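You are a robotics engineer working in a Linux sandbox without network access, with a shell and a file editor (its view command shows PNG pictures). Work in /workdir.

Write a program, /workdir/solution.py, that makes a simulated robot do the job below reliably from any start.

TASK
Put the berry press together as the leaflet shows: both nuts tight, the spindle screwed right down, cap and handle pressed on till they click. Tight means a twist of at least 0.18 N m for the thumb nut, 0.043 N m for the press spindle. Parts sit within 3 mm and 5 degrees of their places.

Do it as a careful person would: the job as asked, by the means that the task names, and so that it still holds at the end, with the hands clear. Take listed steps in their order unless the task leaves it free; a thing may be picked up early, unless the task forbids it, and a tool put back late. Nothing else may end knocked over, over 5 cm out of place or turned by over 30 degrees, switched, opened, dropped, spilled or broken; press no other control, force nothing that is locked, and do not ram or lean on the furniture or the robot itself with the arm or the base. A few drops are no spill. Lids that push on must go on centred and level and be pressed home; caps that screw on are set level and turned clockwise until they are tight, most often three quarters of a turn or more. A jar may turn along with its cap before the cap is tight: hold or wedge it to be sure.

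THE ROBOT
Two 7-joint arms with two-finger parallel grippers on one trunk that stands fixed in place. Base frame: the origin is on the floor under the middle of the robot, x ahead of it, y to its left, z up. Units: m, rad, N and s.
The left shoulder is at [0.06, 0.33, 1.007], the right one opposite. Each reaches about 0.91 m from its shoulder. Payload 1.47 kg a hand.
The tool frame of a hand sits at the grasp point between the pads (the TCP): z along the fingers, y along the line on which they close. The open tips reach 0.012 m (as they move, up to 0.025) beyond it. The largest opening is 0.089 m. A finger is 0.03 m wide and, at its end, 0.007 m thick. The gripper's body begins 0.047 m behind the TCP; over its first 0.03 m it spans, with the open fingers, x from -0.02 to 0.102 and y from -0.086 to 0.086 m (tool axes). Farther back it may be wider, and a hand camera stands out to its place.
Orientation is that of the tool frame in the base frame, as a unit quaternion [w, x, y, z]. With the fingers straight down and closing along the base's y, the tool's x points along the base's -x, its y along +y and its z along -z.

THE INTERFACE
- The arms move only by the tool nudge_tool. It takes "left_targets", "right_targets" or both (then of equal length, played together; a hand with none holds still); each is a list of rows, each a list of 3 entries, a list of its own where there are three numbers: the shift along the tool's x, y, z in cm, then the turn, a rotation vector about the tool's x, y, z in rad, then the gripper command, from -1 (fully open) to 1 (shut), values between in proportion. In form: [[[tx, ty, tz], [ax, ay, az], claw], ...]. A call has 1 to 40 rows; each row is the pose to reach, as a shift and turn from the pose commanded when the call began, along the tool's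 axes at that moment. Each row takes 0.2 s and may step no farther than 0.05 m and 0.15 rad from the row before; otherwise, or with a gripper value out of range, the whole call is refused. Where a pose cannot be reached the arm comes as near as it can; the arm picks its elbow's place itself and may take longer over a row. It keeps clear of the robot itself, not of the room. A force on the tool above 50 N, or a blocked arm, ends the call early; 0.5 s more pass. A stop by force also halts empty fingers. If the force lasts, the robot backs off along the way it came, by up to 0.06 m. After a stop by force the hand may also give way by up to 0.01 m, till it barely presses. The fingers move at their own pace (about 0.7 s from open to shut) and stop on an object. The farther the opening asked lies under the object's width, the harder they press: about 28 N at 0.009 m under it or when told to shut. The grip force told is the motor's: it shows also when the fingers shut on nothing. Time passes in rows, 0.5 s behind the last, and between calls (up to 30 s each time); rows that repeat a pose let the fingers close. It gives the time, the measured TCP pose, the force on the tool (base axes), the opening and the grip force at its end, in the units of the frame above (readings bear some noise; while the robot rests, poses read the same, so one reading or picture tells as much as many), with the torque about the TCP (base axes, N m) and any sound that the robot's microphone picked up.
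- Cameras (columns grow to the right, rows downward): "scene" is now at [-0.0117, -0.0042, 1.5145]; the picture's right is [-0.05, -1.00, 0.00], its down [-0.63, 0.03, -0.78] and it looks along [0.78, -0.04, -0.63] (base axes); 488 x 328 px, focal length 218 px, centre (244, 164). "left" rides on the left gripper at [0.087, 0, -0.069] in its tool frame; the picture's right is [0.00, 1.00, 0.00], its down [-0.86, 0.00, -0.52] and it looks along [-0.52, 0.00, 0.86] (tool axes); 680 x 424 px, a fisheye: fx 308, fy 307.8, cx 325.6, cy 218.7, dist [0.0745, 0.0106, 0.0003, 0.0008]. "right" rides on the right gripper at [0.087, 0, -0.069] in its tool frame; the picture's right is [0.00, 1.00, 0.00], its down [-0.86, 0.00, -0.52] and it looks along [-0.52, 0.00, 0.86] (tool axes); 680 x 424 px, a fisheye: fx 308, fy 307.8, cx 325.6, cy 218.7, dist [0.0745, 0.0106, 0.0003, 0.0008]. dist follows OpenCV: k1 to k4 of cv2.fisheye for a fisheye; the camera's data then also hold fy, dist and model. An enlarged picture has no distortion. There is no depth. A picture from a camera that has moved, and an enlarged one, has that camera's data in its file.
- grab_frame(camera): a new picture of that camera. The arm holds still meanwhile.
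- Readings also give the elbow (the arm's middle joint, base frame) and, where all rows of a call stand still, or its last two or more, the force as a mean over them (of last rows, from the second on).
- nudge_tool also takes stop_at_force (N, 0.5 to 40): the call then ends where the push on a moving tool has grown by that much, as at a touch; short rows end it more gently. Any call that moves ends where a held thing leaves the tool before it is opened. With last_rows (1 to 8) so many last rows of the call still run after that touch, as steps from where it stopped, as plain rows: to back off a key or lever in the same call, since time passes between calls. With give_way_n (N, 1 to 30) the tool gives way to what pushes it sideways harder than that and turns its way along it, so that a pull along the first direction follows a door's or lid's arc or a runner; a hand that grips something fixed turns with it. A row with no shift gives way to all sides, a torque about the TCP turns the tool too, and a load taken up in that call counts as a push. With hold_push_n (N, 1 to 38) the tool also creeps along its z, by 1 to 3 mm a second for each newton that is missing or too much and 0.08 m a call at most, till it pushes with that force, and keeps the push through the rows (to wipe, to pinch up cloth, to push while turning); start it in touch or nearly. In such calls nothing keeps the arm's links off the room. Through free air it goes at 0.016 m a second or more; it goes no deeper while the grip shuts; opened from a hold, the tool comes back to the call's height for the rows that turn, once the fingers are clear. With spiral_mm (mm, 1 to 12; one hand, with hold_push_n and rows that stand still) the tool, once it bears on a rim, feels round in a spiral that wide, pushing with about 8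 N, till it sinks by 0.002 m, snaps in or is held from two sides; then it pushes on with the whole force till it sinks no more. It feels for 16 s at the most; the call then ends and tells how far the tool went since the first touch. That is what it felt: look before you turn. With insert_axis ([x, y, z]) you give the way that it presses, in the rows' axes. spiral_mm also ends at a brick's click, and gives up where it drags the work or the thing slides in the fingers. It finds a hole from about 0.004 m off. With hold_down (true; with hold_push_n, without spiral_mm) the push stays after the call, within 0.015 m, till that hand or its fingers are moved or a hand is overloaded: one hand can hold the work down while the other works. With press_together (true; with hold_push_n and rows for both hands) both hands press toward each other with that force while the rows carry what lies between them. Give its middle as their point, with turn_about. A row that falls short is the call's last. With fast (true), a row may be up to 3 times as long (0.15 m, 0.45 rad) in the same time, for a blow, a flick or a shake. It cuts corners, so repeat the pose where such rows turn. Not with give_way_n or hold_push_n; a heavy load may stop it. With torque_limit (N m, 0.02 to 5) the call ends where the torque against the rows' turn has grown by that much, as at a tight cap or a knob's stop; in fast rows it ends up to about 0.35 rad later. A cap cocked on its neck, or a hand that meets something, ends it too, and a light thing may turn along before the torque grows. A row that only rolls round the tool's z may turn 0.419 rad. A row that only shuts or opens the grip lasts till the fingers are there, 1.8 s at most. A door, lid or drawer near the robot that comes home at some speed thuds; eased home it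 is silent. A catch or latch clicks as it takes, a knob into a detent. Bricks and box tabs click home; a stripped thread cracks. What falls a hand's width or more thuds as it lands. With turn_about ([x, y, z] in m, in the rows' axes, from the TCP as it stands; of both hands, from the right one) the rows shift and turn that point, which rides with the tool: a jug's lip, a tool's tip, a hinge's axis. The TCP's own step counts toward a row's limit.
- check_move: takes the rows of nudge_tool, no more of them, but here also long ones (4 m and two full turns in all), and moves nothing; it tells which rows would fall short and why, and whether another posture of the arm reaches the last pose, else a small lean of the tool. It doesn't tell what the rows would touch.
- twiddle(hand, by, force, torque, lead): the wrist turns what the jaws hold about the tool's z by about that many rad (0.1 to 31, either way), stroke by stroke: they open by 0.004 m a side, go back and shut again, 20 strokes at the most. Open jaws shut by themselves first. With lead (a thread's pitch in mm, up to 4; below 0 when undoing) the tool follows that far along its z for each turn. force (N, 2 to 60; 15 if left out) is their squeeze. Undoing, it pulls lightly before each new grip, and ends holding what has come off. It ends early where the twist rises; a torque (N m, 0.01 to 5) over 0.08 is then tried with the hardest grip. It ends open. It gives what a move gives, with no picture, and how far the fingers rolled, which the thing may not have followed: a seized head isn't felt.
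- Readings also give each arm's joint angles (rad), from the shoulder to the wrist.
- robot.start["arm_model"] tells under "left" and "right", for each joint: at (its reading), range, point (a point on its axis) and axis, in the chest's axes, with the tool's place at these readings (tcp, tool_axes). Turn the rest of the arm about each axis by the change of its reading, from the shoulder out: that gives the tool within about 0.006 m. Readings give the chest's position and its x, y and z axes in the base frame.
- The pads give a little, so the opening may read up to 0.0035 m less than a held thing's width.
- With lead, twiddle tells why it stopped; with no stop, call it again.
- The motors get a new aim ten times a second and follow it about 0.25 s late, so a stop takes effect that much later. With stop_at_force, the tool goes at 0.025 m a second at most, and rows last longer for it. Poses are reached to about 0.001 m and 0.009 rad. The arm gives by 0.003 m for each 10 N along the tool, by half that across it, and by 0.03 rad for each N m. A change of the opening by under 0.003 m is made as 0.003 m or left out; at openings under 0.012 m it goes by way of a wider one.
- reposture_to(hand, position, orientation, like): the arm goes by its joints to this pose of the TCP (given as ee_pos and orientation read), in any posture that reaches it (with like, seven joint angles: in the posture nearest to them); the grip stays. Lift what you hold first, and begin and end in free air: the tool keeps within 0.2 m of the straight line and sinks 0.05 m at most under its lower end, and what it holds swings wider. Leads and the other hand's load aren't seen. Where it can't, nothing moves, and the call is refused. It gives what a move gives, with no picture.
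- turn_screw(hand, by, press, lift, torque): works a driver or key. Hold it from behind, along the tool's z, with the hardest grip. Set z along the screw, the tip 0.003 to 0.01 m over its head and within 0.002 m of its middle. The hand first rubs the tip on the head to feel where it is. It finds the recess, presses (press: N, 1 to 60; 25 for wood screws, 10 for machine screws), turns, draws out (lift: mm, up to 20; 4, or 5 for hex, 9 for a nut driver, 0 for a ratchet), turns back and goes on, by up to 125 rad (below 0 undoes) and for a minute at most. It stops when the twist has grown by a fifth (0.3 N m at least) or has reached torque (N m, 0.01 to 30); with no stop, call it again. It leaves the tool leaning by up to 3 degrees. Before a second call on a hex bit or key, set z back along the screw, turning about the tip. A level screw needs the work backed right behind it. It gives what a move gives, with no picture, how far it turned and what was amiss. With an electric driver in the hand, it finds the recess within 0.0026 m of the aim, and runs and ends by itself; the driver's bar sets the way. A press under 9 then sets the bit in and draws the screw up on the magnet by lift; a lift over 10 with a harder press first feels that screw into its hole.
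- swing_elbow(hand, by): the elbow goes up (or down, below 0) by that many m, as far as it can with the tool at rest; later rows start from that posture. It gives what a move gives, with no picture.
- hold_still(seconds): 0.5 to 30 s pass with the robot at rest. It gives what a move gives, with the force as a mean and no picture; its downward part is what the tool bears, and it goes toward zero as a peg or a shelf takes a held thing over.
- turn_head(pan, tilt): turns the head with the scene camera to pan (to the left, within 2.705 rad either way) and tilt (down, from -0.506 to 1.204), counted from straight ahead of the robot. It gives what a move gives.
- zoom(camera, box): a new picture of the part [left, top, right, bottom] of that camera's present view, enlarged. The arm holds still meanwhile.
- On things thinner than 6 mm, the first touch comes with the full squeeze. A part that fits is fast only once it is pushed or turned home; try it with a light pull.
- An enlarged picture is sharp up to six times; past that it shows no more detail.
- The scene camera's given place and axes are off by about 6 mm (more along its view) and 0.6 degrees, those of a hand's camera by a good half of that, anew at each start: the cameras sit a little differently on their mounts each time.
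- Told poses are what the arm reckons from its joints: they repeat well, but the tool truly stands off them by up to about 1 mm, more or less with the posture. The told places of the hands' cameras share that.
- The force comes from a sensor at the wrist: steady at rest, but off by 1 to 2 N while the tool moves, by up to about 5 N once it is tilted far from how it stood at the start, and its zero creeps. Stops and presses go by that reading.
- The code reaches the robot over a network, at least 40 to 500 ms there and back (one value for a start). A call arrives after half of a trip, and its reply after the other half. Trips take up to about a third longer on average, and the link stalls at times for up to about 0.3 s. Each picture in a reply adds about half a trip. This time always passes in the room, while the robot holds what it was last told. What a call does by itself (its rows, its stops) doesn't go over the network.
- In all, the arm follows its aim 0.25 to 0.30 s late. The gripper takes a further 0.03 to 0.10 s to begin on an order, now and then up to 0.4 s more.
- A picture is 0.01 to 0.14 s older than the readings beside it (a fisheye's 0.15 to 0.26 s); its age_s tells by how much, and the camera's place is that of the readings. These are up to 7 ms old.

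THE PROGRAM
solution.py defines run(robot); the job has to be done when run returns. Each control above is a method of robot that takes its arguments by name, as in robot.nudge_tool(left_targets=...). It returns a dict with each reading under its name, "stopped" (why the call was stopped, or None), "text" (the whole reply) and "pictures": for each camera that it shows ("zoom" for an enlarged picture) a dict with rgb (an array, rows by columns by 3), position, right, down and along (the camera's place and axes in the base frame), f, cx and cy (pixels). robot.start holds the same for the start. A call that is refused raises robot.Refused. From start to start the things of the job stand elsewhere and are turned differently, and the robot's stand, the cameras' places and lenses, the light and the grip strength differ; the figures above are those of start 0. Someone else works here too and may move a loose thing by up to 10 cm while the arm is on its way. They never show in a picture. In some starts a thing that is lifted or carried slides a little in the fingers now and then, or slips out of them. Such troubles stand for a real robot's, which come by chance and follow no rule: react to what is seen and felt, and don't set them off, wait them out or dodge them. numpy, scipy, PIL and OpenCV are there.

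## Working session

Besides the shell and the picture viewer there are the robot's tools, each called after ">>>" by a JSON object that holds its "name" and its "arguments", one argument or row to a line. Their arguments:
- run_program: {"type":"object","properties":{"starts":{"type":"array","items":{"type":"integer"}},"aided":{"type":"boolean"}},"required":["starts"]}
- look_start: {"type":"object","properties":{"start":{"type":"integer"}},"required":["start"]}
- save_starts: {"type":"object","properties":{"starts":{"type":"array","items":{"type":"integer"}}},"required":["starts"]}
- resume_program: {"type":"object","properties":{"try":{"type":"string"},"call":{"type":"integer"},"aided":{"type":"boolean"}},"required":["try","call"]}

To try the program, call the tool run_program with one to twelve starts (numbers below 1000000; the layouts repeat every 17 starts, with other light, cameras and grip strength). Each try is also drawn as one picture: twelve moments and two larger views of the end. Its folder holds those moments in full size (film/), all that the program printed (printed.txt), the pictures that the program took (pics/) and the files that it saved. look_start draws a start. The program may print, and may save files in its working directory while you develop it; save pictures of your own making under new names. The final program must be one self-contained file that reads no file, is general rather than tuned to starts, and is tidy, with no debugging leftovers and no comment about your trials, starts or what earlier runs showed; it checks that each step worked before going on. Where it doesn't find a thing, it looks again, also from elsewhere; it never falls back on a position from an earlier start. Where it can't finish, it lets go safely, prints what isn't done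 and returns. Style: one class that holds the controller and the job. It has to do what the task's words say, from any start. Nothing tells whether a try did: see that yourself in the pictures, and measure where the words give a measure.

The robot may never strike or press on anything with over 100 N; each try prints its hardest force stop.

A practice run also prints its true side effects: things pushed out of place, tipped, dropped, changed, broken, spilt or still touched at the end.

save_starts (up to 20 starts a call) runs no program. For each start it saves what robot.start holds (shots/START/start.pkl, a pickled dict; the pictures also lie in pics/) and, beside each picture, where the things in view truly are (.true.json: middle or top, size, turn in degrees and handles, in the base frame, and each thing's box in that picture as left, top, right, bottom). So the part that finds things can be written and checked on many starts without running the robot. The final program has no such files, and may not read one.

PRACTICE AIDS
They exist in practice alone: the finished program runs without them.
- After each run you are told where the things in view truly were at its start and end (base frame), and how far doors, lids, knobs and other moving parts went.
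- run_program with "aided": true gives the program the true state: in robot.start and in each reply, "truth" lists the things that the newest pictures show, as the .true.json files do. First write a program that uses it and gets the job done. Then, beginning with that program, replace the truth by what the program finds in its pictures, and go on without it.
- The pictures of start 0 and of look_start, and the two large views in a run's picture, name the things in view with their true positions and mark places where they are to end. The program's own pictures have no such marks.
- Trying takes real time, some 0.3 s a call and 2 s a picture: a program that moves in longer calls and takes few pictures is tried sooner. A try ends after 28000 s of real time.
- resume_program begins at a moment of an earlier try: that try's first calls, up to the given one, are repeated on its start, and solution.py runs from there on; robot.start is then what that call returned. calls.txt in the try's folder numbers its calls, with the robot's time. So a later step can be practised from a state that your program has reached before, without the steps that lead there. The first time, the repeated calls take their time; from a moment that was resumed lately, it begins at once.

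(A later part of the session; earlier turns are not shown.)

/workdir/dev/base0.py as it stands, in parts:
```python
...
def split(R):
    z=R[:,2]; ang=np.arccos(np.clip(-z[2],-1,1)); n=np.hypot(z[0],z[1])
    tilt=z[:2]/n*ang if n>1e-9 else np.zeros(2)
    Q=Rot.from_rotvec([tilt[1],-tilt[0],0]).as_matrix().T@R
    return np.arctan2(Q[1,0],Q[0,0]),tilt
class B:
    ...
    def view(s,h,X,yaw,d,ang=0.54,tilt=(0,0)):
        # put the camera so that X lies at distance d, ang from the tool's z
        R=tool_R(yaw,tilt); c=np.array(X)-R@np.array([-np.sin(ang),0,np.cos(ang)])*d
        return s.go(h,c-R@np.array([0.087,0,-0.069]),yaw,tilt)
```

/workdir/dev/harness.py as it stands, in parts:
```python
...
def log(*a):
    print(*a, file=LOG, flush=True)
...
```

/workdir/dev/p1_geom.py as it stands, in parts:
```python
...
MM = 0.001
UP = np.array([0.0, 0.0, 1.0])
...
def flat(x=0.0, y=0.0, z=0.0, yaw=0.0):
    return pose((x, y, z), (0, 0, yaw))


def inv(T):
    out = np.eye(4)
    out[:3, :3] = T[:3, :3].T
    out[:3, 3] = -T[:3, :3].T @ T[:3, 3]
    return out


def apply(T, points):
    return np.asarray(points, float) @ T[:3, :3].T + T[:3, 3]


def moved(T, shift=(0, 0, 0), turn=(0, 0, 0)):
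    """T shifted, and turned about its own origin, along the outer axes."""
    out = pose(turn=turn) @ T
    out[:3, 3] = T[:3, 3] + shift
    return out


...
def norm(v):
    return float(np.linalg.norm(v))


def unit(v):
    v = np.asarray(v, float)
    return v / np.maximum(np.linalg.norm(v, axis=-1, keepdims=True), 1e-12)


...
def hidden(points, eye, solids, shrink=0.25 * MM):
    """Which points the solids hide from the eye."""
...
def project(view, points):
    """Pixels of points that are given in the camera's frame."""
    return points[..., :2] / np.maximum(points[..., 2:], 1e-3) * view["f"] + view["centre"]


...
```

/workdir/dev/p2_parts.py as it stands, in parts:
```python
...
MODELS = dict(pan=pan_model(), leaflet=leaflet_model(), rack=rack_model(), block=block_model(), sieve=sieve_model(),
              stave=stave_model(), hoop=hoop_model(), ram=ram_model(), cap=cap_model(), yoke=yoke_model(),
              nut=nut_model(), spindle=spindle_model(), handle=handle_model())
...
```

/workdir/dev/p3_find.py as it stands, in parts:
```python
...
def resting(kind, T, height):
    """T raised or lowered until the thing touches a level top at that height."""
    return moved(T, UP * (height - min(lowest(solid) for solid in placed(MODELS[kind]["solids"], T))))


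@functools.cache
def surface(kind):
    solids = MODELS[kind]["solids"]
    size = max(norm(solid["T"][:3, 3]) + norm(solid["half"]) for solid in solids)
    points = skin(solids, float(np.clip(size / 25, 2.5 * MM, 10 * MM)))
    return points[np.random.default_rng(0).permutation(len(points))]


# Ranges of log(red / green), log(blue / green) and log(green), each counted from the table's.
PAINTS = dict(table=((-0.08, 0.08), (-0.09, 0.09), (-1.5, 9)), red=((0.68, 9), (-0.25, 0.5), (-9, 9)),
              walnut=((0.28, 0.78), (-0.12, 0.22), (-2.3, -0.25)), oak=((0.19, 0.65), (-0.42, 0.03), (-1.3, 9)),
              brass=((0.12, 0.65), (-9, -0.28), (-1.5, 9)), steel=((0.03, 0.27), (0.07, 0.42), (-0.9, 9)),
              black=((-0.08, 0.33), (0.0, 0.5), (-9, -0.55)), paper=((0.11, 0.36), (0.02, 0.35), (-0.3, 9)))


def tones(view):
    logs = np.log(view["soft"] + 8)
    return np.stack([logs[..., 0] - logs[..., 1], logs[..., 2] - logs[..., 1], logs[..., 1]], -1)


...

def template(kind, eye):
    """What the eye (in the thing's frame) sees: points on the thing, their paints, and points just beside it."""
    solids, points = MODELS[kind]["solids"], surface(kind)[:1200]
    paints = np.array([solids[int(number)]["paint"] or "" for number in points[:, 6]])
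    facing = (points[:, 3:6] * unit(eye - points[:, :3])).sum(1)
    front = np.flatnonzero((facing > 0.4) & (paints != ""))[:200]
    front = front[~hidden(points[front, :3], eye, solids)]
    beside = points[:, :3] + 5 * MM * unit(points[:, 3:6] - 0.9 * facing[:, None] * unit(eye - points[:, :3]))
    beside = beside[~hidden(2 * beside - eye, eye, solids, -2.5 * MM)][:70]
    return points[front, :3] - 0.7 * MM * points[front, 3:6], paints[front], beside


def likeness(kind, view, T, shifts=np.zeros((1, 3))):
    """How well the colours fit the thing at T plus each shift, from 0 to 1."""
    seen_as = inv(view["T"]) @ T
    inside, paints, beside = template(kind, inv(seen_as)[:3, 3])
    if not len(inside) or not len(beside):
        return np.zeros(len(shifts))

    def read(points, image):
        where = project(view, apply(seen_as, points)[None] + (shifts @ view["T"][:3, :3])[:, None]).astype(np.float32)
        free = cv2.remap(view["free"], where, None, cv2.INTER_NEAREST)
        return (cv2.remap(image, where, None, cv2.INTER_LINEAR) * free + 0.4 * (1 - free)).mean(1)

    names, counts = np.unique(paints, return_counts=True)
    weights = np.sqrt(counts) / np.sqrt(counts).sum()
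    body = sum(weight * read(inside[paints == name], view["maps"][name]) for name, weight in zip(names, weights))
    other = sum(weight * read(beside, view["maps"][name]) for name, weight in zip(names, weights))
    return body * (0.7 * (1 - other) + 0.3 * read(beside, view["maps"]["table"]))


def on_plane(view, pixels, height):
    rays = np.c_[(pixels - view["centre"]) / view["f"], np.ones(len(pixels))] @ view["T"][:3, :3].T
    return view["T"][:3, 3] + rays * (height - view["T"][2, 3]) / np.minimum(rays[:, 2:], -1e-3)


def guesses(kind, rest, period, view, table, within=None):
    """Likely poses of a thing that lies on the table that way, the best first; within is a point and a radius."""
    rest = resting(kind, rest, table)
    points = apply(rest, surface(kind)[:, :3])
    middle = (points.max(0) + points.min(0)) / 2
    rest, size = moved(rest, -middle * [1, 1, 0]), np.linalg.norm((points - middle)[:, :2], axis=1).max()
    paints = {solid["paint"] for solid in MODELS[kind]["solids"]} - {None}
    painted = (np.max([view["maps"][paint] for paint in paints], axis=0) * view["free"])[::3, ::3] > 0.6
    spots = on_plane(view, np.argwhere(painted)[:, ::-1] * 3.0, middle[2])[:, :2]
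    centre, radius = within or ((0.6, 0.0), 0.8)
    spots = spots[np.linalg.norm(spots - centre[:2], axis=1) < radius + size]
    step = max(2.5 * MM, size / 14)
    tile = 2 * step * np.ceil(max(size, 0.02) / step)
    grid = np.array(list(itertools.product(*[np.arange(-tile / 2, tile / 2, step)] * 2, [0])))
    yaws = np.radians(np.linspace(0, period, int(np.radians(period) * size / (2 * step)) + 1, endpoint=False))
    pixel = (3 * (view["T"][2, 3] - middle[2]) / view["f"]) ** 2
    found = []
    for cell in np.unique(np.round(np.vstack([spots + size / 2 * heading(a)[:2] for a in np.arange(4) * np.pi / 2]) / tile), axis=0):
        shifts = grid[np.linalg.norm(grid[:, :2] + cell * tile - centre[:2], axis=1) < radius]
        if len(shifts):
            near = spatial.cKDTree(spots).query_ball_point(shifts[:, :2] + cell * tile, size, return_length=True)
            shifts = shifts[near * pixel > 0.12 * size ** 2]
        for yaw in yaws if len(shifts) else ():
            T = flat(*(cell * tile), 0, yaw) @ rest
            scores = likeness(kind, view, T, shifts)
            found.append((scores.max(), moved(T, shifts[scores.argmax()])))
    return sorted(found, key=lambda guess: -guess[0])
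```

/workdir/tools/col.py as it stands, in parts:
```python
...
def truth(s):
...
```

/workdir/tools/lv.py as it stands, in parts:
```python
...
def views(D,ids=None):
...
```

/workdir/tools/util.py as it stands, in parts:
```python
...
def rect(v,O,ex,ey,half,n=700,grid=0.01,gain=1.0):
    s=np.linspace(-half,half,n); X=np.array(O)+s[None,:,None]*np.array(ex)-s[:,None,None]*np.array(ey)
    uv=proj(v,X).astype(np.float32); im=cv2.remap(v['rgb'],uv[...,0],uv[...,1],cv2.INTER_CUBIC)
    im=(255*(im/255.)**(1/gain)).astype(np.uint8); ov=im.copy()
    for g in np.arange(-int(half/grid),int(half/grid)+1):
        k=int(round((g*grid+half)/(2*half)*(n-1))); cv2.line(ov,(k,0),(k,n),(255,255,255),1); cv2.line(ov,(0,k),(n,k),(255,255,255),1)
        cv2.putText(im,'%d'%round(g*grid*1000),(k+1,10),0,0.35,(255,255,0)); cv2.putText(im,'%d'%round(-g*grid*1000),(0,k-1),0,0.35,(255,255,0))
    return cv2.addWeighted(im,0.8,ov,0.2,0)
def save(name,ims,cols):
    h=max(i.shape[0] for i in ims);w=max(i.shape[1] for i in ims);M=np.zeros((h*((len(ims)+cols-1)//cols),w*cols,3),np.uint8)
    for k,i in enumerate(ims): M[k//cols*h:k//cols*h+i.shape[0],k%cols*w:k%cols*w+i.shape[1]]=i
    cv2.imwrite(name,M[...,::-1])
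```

View /workdir/v/a.png

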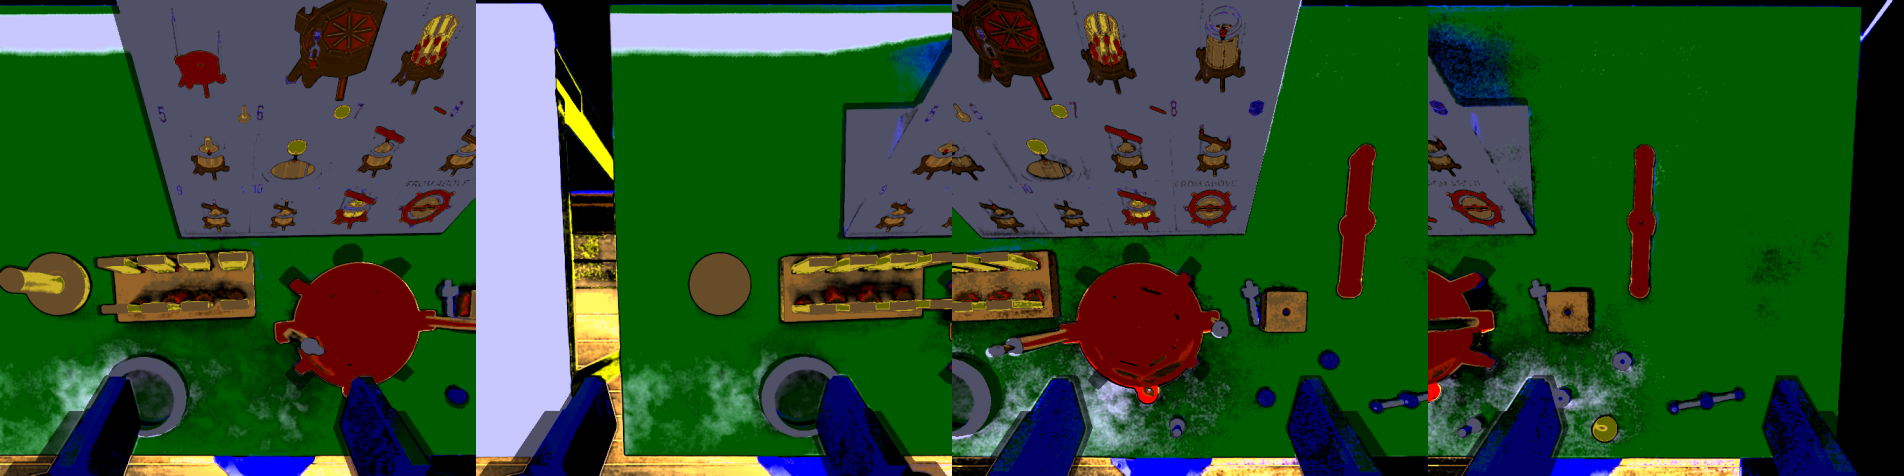

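```bash
cd /workdir; python3 - <<'E'
s=open('dev/p3_find.py').read()
s=s[:s.index('# Ranges of log')]+'''# Ranges of log(red / green), log(blue / green) and log(green), each counted from the table's.
PAINTS = dict(table=((-0.08, 0.11), (-0.09, 0.12), (-1.5, 9)), red=((0.68, 9), (-0.25, 0.5), (-9, 9)),
              walnut=((0.26, 0.85), (-0.16, 0.22), (-3, -0.2)), oak=((0.19, 0.8), (-0.6, 0.03), (-1.8, 9)),
              brass=((0.12, 0.65), (-9, -0.28), (-1.5, 9)), steel=((0.03, 0.27), (0.1, 0.42), (-0.9, 9)),
              black=((-0.08, 0.33), (0.0, 0.5), (-9, -0.5)), paper=((0.11, 0.36), (0.02, 0.35), (-0.4, 9)))
'''+s[s.index('\n\ndef tones'):]
a=s.index('def template'); b=s.index('def likeness')
s=s[:a]+'''@functools.cache
def template(kind, eye):
    """What the eye (in the thing's frame) sees: points on the thing, their paints, and points just beside it."""
    solids, points, eye = MODELS[kind]["solids"], surface(kind)[:1200], np.array(eye)
    paints = np.array([solid["paint"] or "" for solid in solids])[points[:, 6].astype(int)]
    facing = (points[:, 3:6] * unit(eye - points[:, :3])).sum(1)
    front = np.flatnonzero((facing > 0.4) & (paints != ""))[:150]
    front = front[~hidden(points[front, :3], eye, solids)]
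    beside = points[:, :3] + 5 * MM * unit(points[:, 3:6] - 0.9 * facing[:, None] * unit(eye - points[:, :3]))
    beside = beside[~hidden(2 * beside - eye, eye, solids, -2.5 * MM)][:70]
    return points[front, :3] - 0.7 * MM * points[front, 3:6], paints[front], beside


'''+s[b:]
s=s.replace('template(kind, inv(seen_as)[:3, 3])','template(kind, tuple(np.round(inv(seen_as)[:3, 3] / 0.06) * 0.06))')
s=s[:s.index('def guesses')]+'''def guesses(kind, rest, period, view, table, within=None):
    """Likely poses of a thing that lies on the table that way, the best first; within is a point and a radius."""
    rest = resting(kind, rest, table)
    points = apply(rest, surface(kind)[:, :3])
    middle = (points.max(0) + points.min(0)) / 2
    rest, size = moved(rest, -middle * [1, 1, 0]), np.linalg.norm((points - middle)[:, :2], axis=1).max()
    step = max(2.5 * MM, size / 12)
    centre, radius = within or ((0.6, 0.0), 0.8)
    spots = np.mgrid[-radius:radius:step, -radius:radius:step].reshape(2, -1).T
    spots = spots[np.linalg.norm(spots, axis=1) < radius] + centre[:2]
    seen = apply(inv(view["T"]), np.c_[spots, np.full(len(spots), middle[2])])
    pixels = project(view, seen).astype(int)
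    keep = (pixels >= 0).all(1) & (pixels < view["free"].shape[::-1]).all(1)
    if not keep.any():
        return []
    spots, pixels, window = spots[keep], pixels[keep], int(2 * size * view["f"] / np.median(seen[keep, 2])) + 1

    def share(image, width):
        return cv2.blur(image, (width, width))[pixels[:, 1], pixels[:, 0]]

    keep = share(np.maximum(view["maps"]["table"], 1 - view["free"]), 2 * window) > 0.25
    painted = [(view["maps"][paint] > 0.7) * view["free"] for paint in {s["paint"] for s in MODELS[kind]["solids"]} - {None}]
    for image in painted:
        keep &= share(image, window) > 0.004
    spots = spots[keep & (share(np.max(painted, axis=0), window // 3 + 1 if kind != "hoop" else window) > 0.08)]
    tile = max(2 * size, 0.08)
    cells, found = np.round(spots / tile) * tile, []
    for cell in np.unique(cells, axis=0):
        shifts = np.pad(spots[(cells == cell).all(1)] - cell, ((0, 0), (0, 1)))
        for yaw in np.radians(np.linspace(0, period, int(np.radians(period) * size / (2 * step)) + 1, endpoint=False)):
            T = flat(*cell, 0, yaw) @ rest
            scores = likeness(kind, view, T, shifts)
            found.append((scores.max(), moved(T, shifts[scores.argmax()])))
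    return sorted(found, key=lambda guess: -guess[0])
'''
s=s.replace('''def on_plane(view, pixels, height):
    rays = np.c_[(pixels - view["centre"]) / view["f"], np.ones(len(pixels))] @ view["T"][:3, :3].T
    return view["T"][:3, 3] + rays * (height - view["T"][2, 3]) / np.minimum(rays[:, 2:], -1e-3)


''','')
open('dev/p3_find.py','w').write(s)
E
python3 tools/det.py runs/011_start22 runs/011_start24 runs/011_start25 runs/011_start26  > /tmp/d1.txt & python3 tools/det.py runs/011_start28 runs/011_start31 runs/011_start33 runs/011_start34 > /tmp/d2.txt; wait; cat /tmp/d1.txt /tmp/d2.txt | grep -v == | sort -s -k1,1 | cut -c1-120 | awk '{printf "%s | ", $0; if (NR%1==0) printf "\n"}' | sed 's/\[ */[/g; s/  */ /g; s/ 0\.7[0-9]* *\]/]/' | grep -v -E '^(ram|cap|yoke|block)'; cat /tmp/d1.txt /tmp/d2.txt | grep -E '^(ram|cap|yoke|block)' | awk '{print $1,$2}' | sort | tr '\n' ' '
```

```text
full rack q0.53 sc0.47 l0.62 sup0.86 v2 [0.727 0.275] yaw 22 alt ['0.08', '0.44'] t 1.5 1.7 | 
full rack q0.72 sc0.68 l0.78 sup0.91 v1 [0.634 0.203] yaw 2 alt ['0.44'] t 1.5 1.7 | 
full rack q0.66 sc0.66 l0.74 sup0.89 v1 [0.667 0.211] yaw -1 alt ['0.09', '0.49'] t 0.9 1.0 | 
full rack q0.06 sc0.31 l0.29 sup0.21 v3 [0.641 0.2] yaw 115 alt ['0.04', '0.38'] t 0.7 0.9 | 
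full rack q0.56 sc0.54 l0.61 sup0.92 v2 [0.735 0.287] yaw 175 alt ['0.09', '0.52'] t 1.3 1.5 | 
handle q0.56 sc0.74 l0.81 sup0.70 v4 [0.608 -0.497] yaw 9 alt ['0.15', '0.40'] t 2.5 2.6 | 
handle q0.59 sc0.47 l0.78 sup0.76 v4 [0.445 -0.488] yaw 102 alt ['0.19', '0.45'] t 1.9 2.0 | 
handle q0.52 sc0.58 l0.74 sup0.71 v4 [0.412 -0.448] yaw 89 alt ['0.31'] t 0.5 0.6 | 
handle q0.56 sc0.71 l0.79 sup0.71 v4 [0.617 -0.381] yaw 30 alt ['0.13', '0.42'] t 1.1 1.2 | 
handle q0.61 sc0.61 l0.69 sup0.88 v4 [0.534 -0.356] yaw 73 alt ['0.16', '0.38'] t 1.0 1.1 | 
hoop q0.49 sc0.69 l0.76 sup0.65 v1 [0.536 0.233] err 4.8 89 alt ['0.20', '0.39'] t 0.5 0.5 | 
hoop q0.41 sc0.54 l0.58 sup0.71 v1 [0.454 0.273] err 2.3 20 alt ['0.15', '0.41'] t 0.3 0.4 | 
hoop q0.52 sc0.67 l0.76 sup0.68 v1 [0.472 0.156] err 5.7 -85 alt ['0.05', '0.31'] t 0.1 0.2 | 
hoop q0.07 sc0.36 l0.39 sup0.19 v3 [1.023 0.187] err 489.3 -107 alt ['0.04', '0.36'] t 0.2 0.3 | 
hoop q0.52 sc0.79 l0.78 sup0.67 v2 [0.548 0.337] err 3.1 -124 alt ['0.10', '0.28'] t 0.2 0.4 | 
leaflet q0.26 sc0.55 l0.59 sup0.44 v0 [0.991 -0.057] yaw -143 alt ['0.17', '0.57'] t 0.1 0.2 | 
leaflet q0.13 sc0.41 l0.34 sup0.37 v0 [0.865 -0.171] yaw -151 alt ['0.09', '0.39'] t 0.0 0.1 | 
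leaflet q0.22 sc0.58 l0.52 sup0.43 v0 [0.761 -0.055] yaw 11 alt ['0.19', '0.56'] t 0.2 0.2 | 
leaflet q0.22 sc0.58 l0.53 sup0.43 v0 [0.954 0.021] yaw -132 alt ['0.20', '0.58'] t 0.3 0.3 | 
leaflet q0.63 sc0.68 l0.65 sup0.96 v0 [0.945 0.081] yaw 1 alt ['0.21', '0.61'] t 0.4 0.4 | 
nut q0.60 sc0.85 l0.85 sup0.72 v3 [0.687 -0.424] err 5.0 54 alt ['0.57', '0.87'] t 0.6 0.6 | 
nut q0.61 sc0.84 l0.81 sup0.74 v3 [0.675 -0.329] err 4.9 175 alt ['0.48'] t 0.5 0.5 | 
nut q0.66 sc0.90 l0.93 sup0.71 v3 [0.452 -0.247] err 1.8 -164 alt ['0.47'] t 0.4 0.4 | 
nut q0.60 sc0.87 l0.79 sup0.76 v3 [0.514 -0.349] err 2.3 47 alt ['0.14', '0.47'] t 0.3 0.3 | 
nut q0.63 sc0.91 l0.90 sup0.70 v4 [0.581 -0.343] err 0.9 115 alt ['0.50'] t 0.3 0.4 | 
nut q0.67 sc0.83 l0.81 sup0.83 v4 [0.591 -0.468] err 3.6 -7 alt ['0.50'] t 0.3 0.3 | 
nut q0.75 sc0.90 l0.95 sup0.79 v3 [0.744 -0.254] err 9.8 115 alt ['0.40'] t 0.7 0.8 | 
nut q0.64 sc0.81 l0.86 sup0.75 v3 [0.86 -0.238] err 10.5 3 alt ['0.40'] t 0.6 0.6 | 
nut q0.74 sc0.92 l0.95 sup0.77 v3 [0.789 -0.146] err 9.6 -122 alt ['0.63', '0.88'] t 0.5 0.6 | 
nut q0.65 sc0.78 l0.77 sup0.84 v3 [0.622 -0.247] err 8.0 -51 alt ['0.48'] t 0.4 0.4 | 
pan q0.54 sc0.59 l0.65 sup0.83 v1 [0.663 -0.036] err 3.7 0 alt ['0.31'] t 1.3 1.5 | 
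pan q0.60 sc0.55 l0.66 sup0.92 v3 [0.574 -0.049] err 0.9 0 alt ['0.31'] t 2.7 3.1 | 
pan q0.77 sc0.70 l0.86 sup0.90 v3 [0.549 -0.069] err 1.3 -0 alt ['0.35'] t 0.7 0.9 | 
pan q0.15 sc0.54 l0.50 sup0.31 v3 [0.629 0.032] err 5.8 -62 alt ['0.07', '0.54'] t 1.1 1.3 | 
pan q0.78 sc0.64 l0.83 sup0.94 v1 [0.613 0.051] err 4.4 -0 alt ['0.27'] t 1.7 1.9 | 
sieve q0.62 sc0.58 l0.82 sup0.76 v4 [0.815 -0.364] err 6.7 79 alt ['0.14', '0.34'] t 0.4 0.5 | 
sieve q0.46 sc0.49 l0.53 sup0.87 v3 [0.404 -0.099] err 2.0 -54 alt ['0.17', '0.39'] t 0.2 0.3 | 
sieve q0.68 sc0.83 l0.84 sup0.81 v3 [0.685 -0.007] err 1.9 -4 alt ['0.20', '0.38'] t 0.2 0.2 | 
sieve q0.16 sc0.40 l0.40 sup0.41 v3 [0.718 -0.134] err 104.2 69 alt ['0.10', '0.34'] t 0.3 0.4 | 
sieve q0.54 sc0.61 l0.62 sup0.86 v3 [0.5 -0.097] err 6.7 -161 alt ['0.16', '0.35'] t 0.2 0.3 | 
spindle q0.40 sc0.68 l0.69 sup0.58 v4 [0.686 -0.261] yaw 85 alt ['0.14', '0.66'] t 4.4 4.5 | 
spindle q0.46 sc0.69 l0.67 sup0.69 v3 [0.573 -0.226] yaw 10 alt ['0.24', '0.61'] t 4.9 5.0 | 
spindle q0.44 sc0.63 l0.72 sup0.61 v3 [0.583 -0.268] yaw 54 alt ['0.15', '0.63'] t 0.9 1.0 | 
spindle q0.36 sc0.39 l0.42 sup0.85 v4 [0.752 -0.104] yaw -136 alt [] t 1.1 1.2 | 
spindle q0.46 sc0.68 l0.67 sup0.69 v1 [0.651 -0.11] yaw -114 alt ['0.30', '0.68'] t 2.1 2.2 | 
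block q0.66 block q0.71 block q0.72 block q0.77 block q0.78 cap q0.74 cap q0.81 cap q0.82 cap q0.84 cap q0.89 ram q0.09 ram q0.66 ram q0.71 ram q0.80 ram q0.85 yoke q0.52 yoke q0.53 yoke q0.73 yoke q0.79 yoke q0.86 Traceback (most recent call last):
  File "/workdir/tools/det.py", line 21, in <module>
    R.sort(key=lambda g:-g[0]); q,sc,l,sup,T,i=R[0]
                                               ~^^^
IndexError: list index out of range
Traceback (most recent call last):
  File "/workdir/tools/det.py", line 21, in <module>
    R.sort(key=lambda g:-g[0]); q,sc,l,sup,T,i=R[0]
                                               ~^^^
IndexError: list index out of range
```

```bash
cd /workdir; python3 - <<'E'
import sys; sys.path.insert(0,'tools')
from cal2 import *
import numpy as np
T=flat(.6515,.0393,.74,np.radians(-86.2))
from lv import views,sheet
from col import truth
ims=[]
for run,i in (('runs/011_start24',4),('runs/011_start22',4),('runs/011_start22',3)):
    v=views(run,[i])[0]; s=int(run.split('start')[1]); P=[T for k,T in truth(s) if k=='pan'][0]
    v['cx'],v['cy']=v['centre']
    ims.append(rect(v,P[:3,3]+UP*0.004,P[:3,0],P[:3,1],0.15,n=600,grid=0.02,gain=1.8))
save('v/a.png',ims,3)
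E
```

```text
(no output)
```

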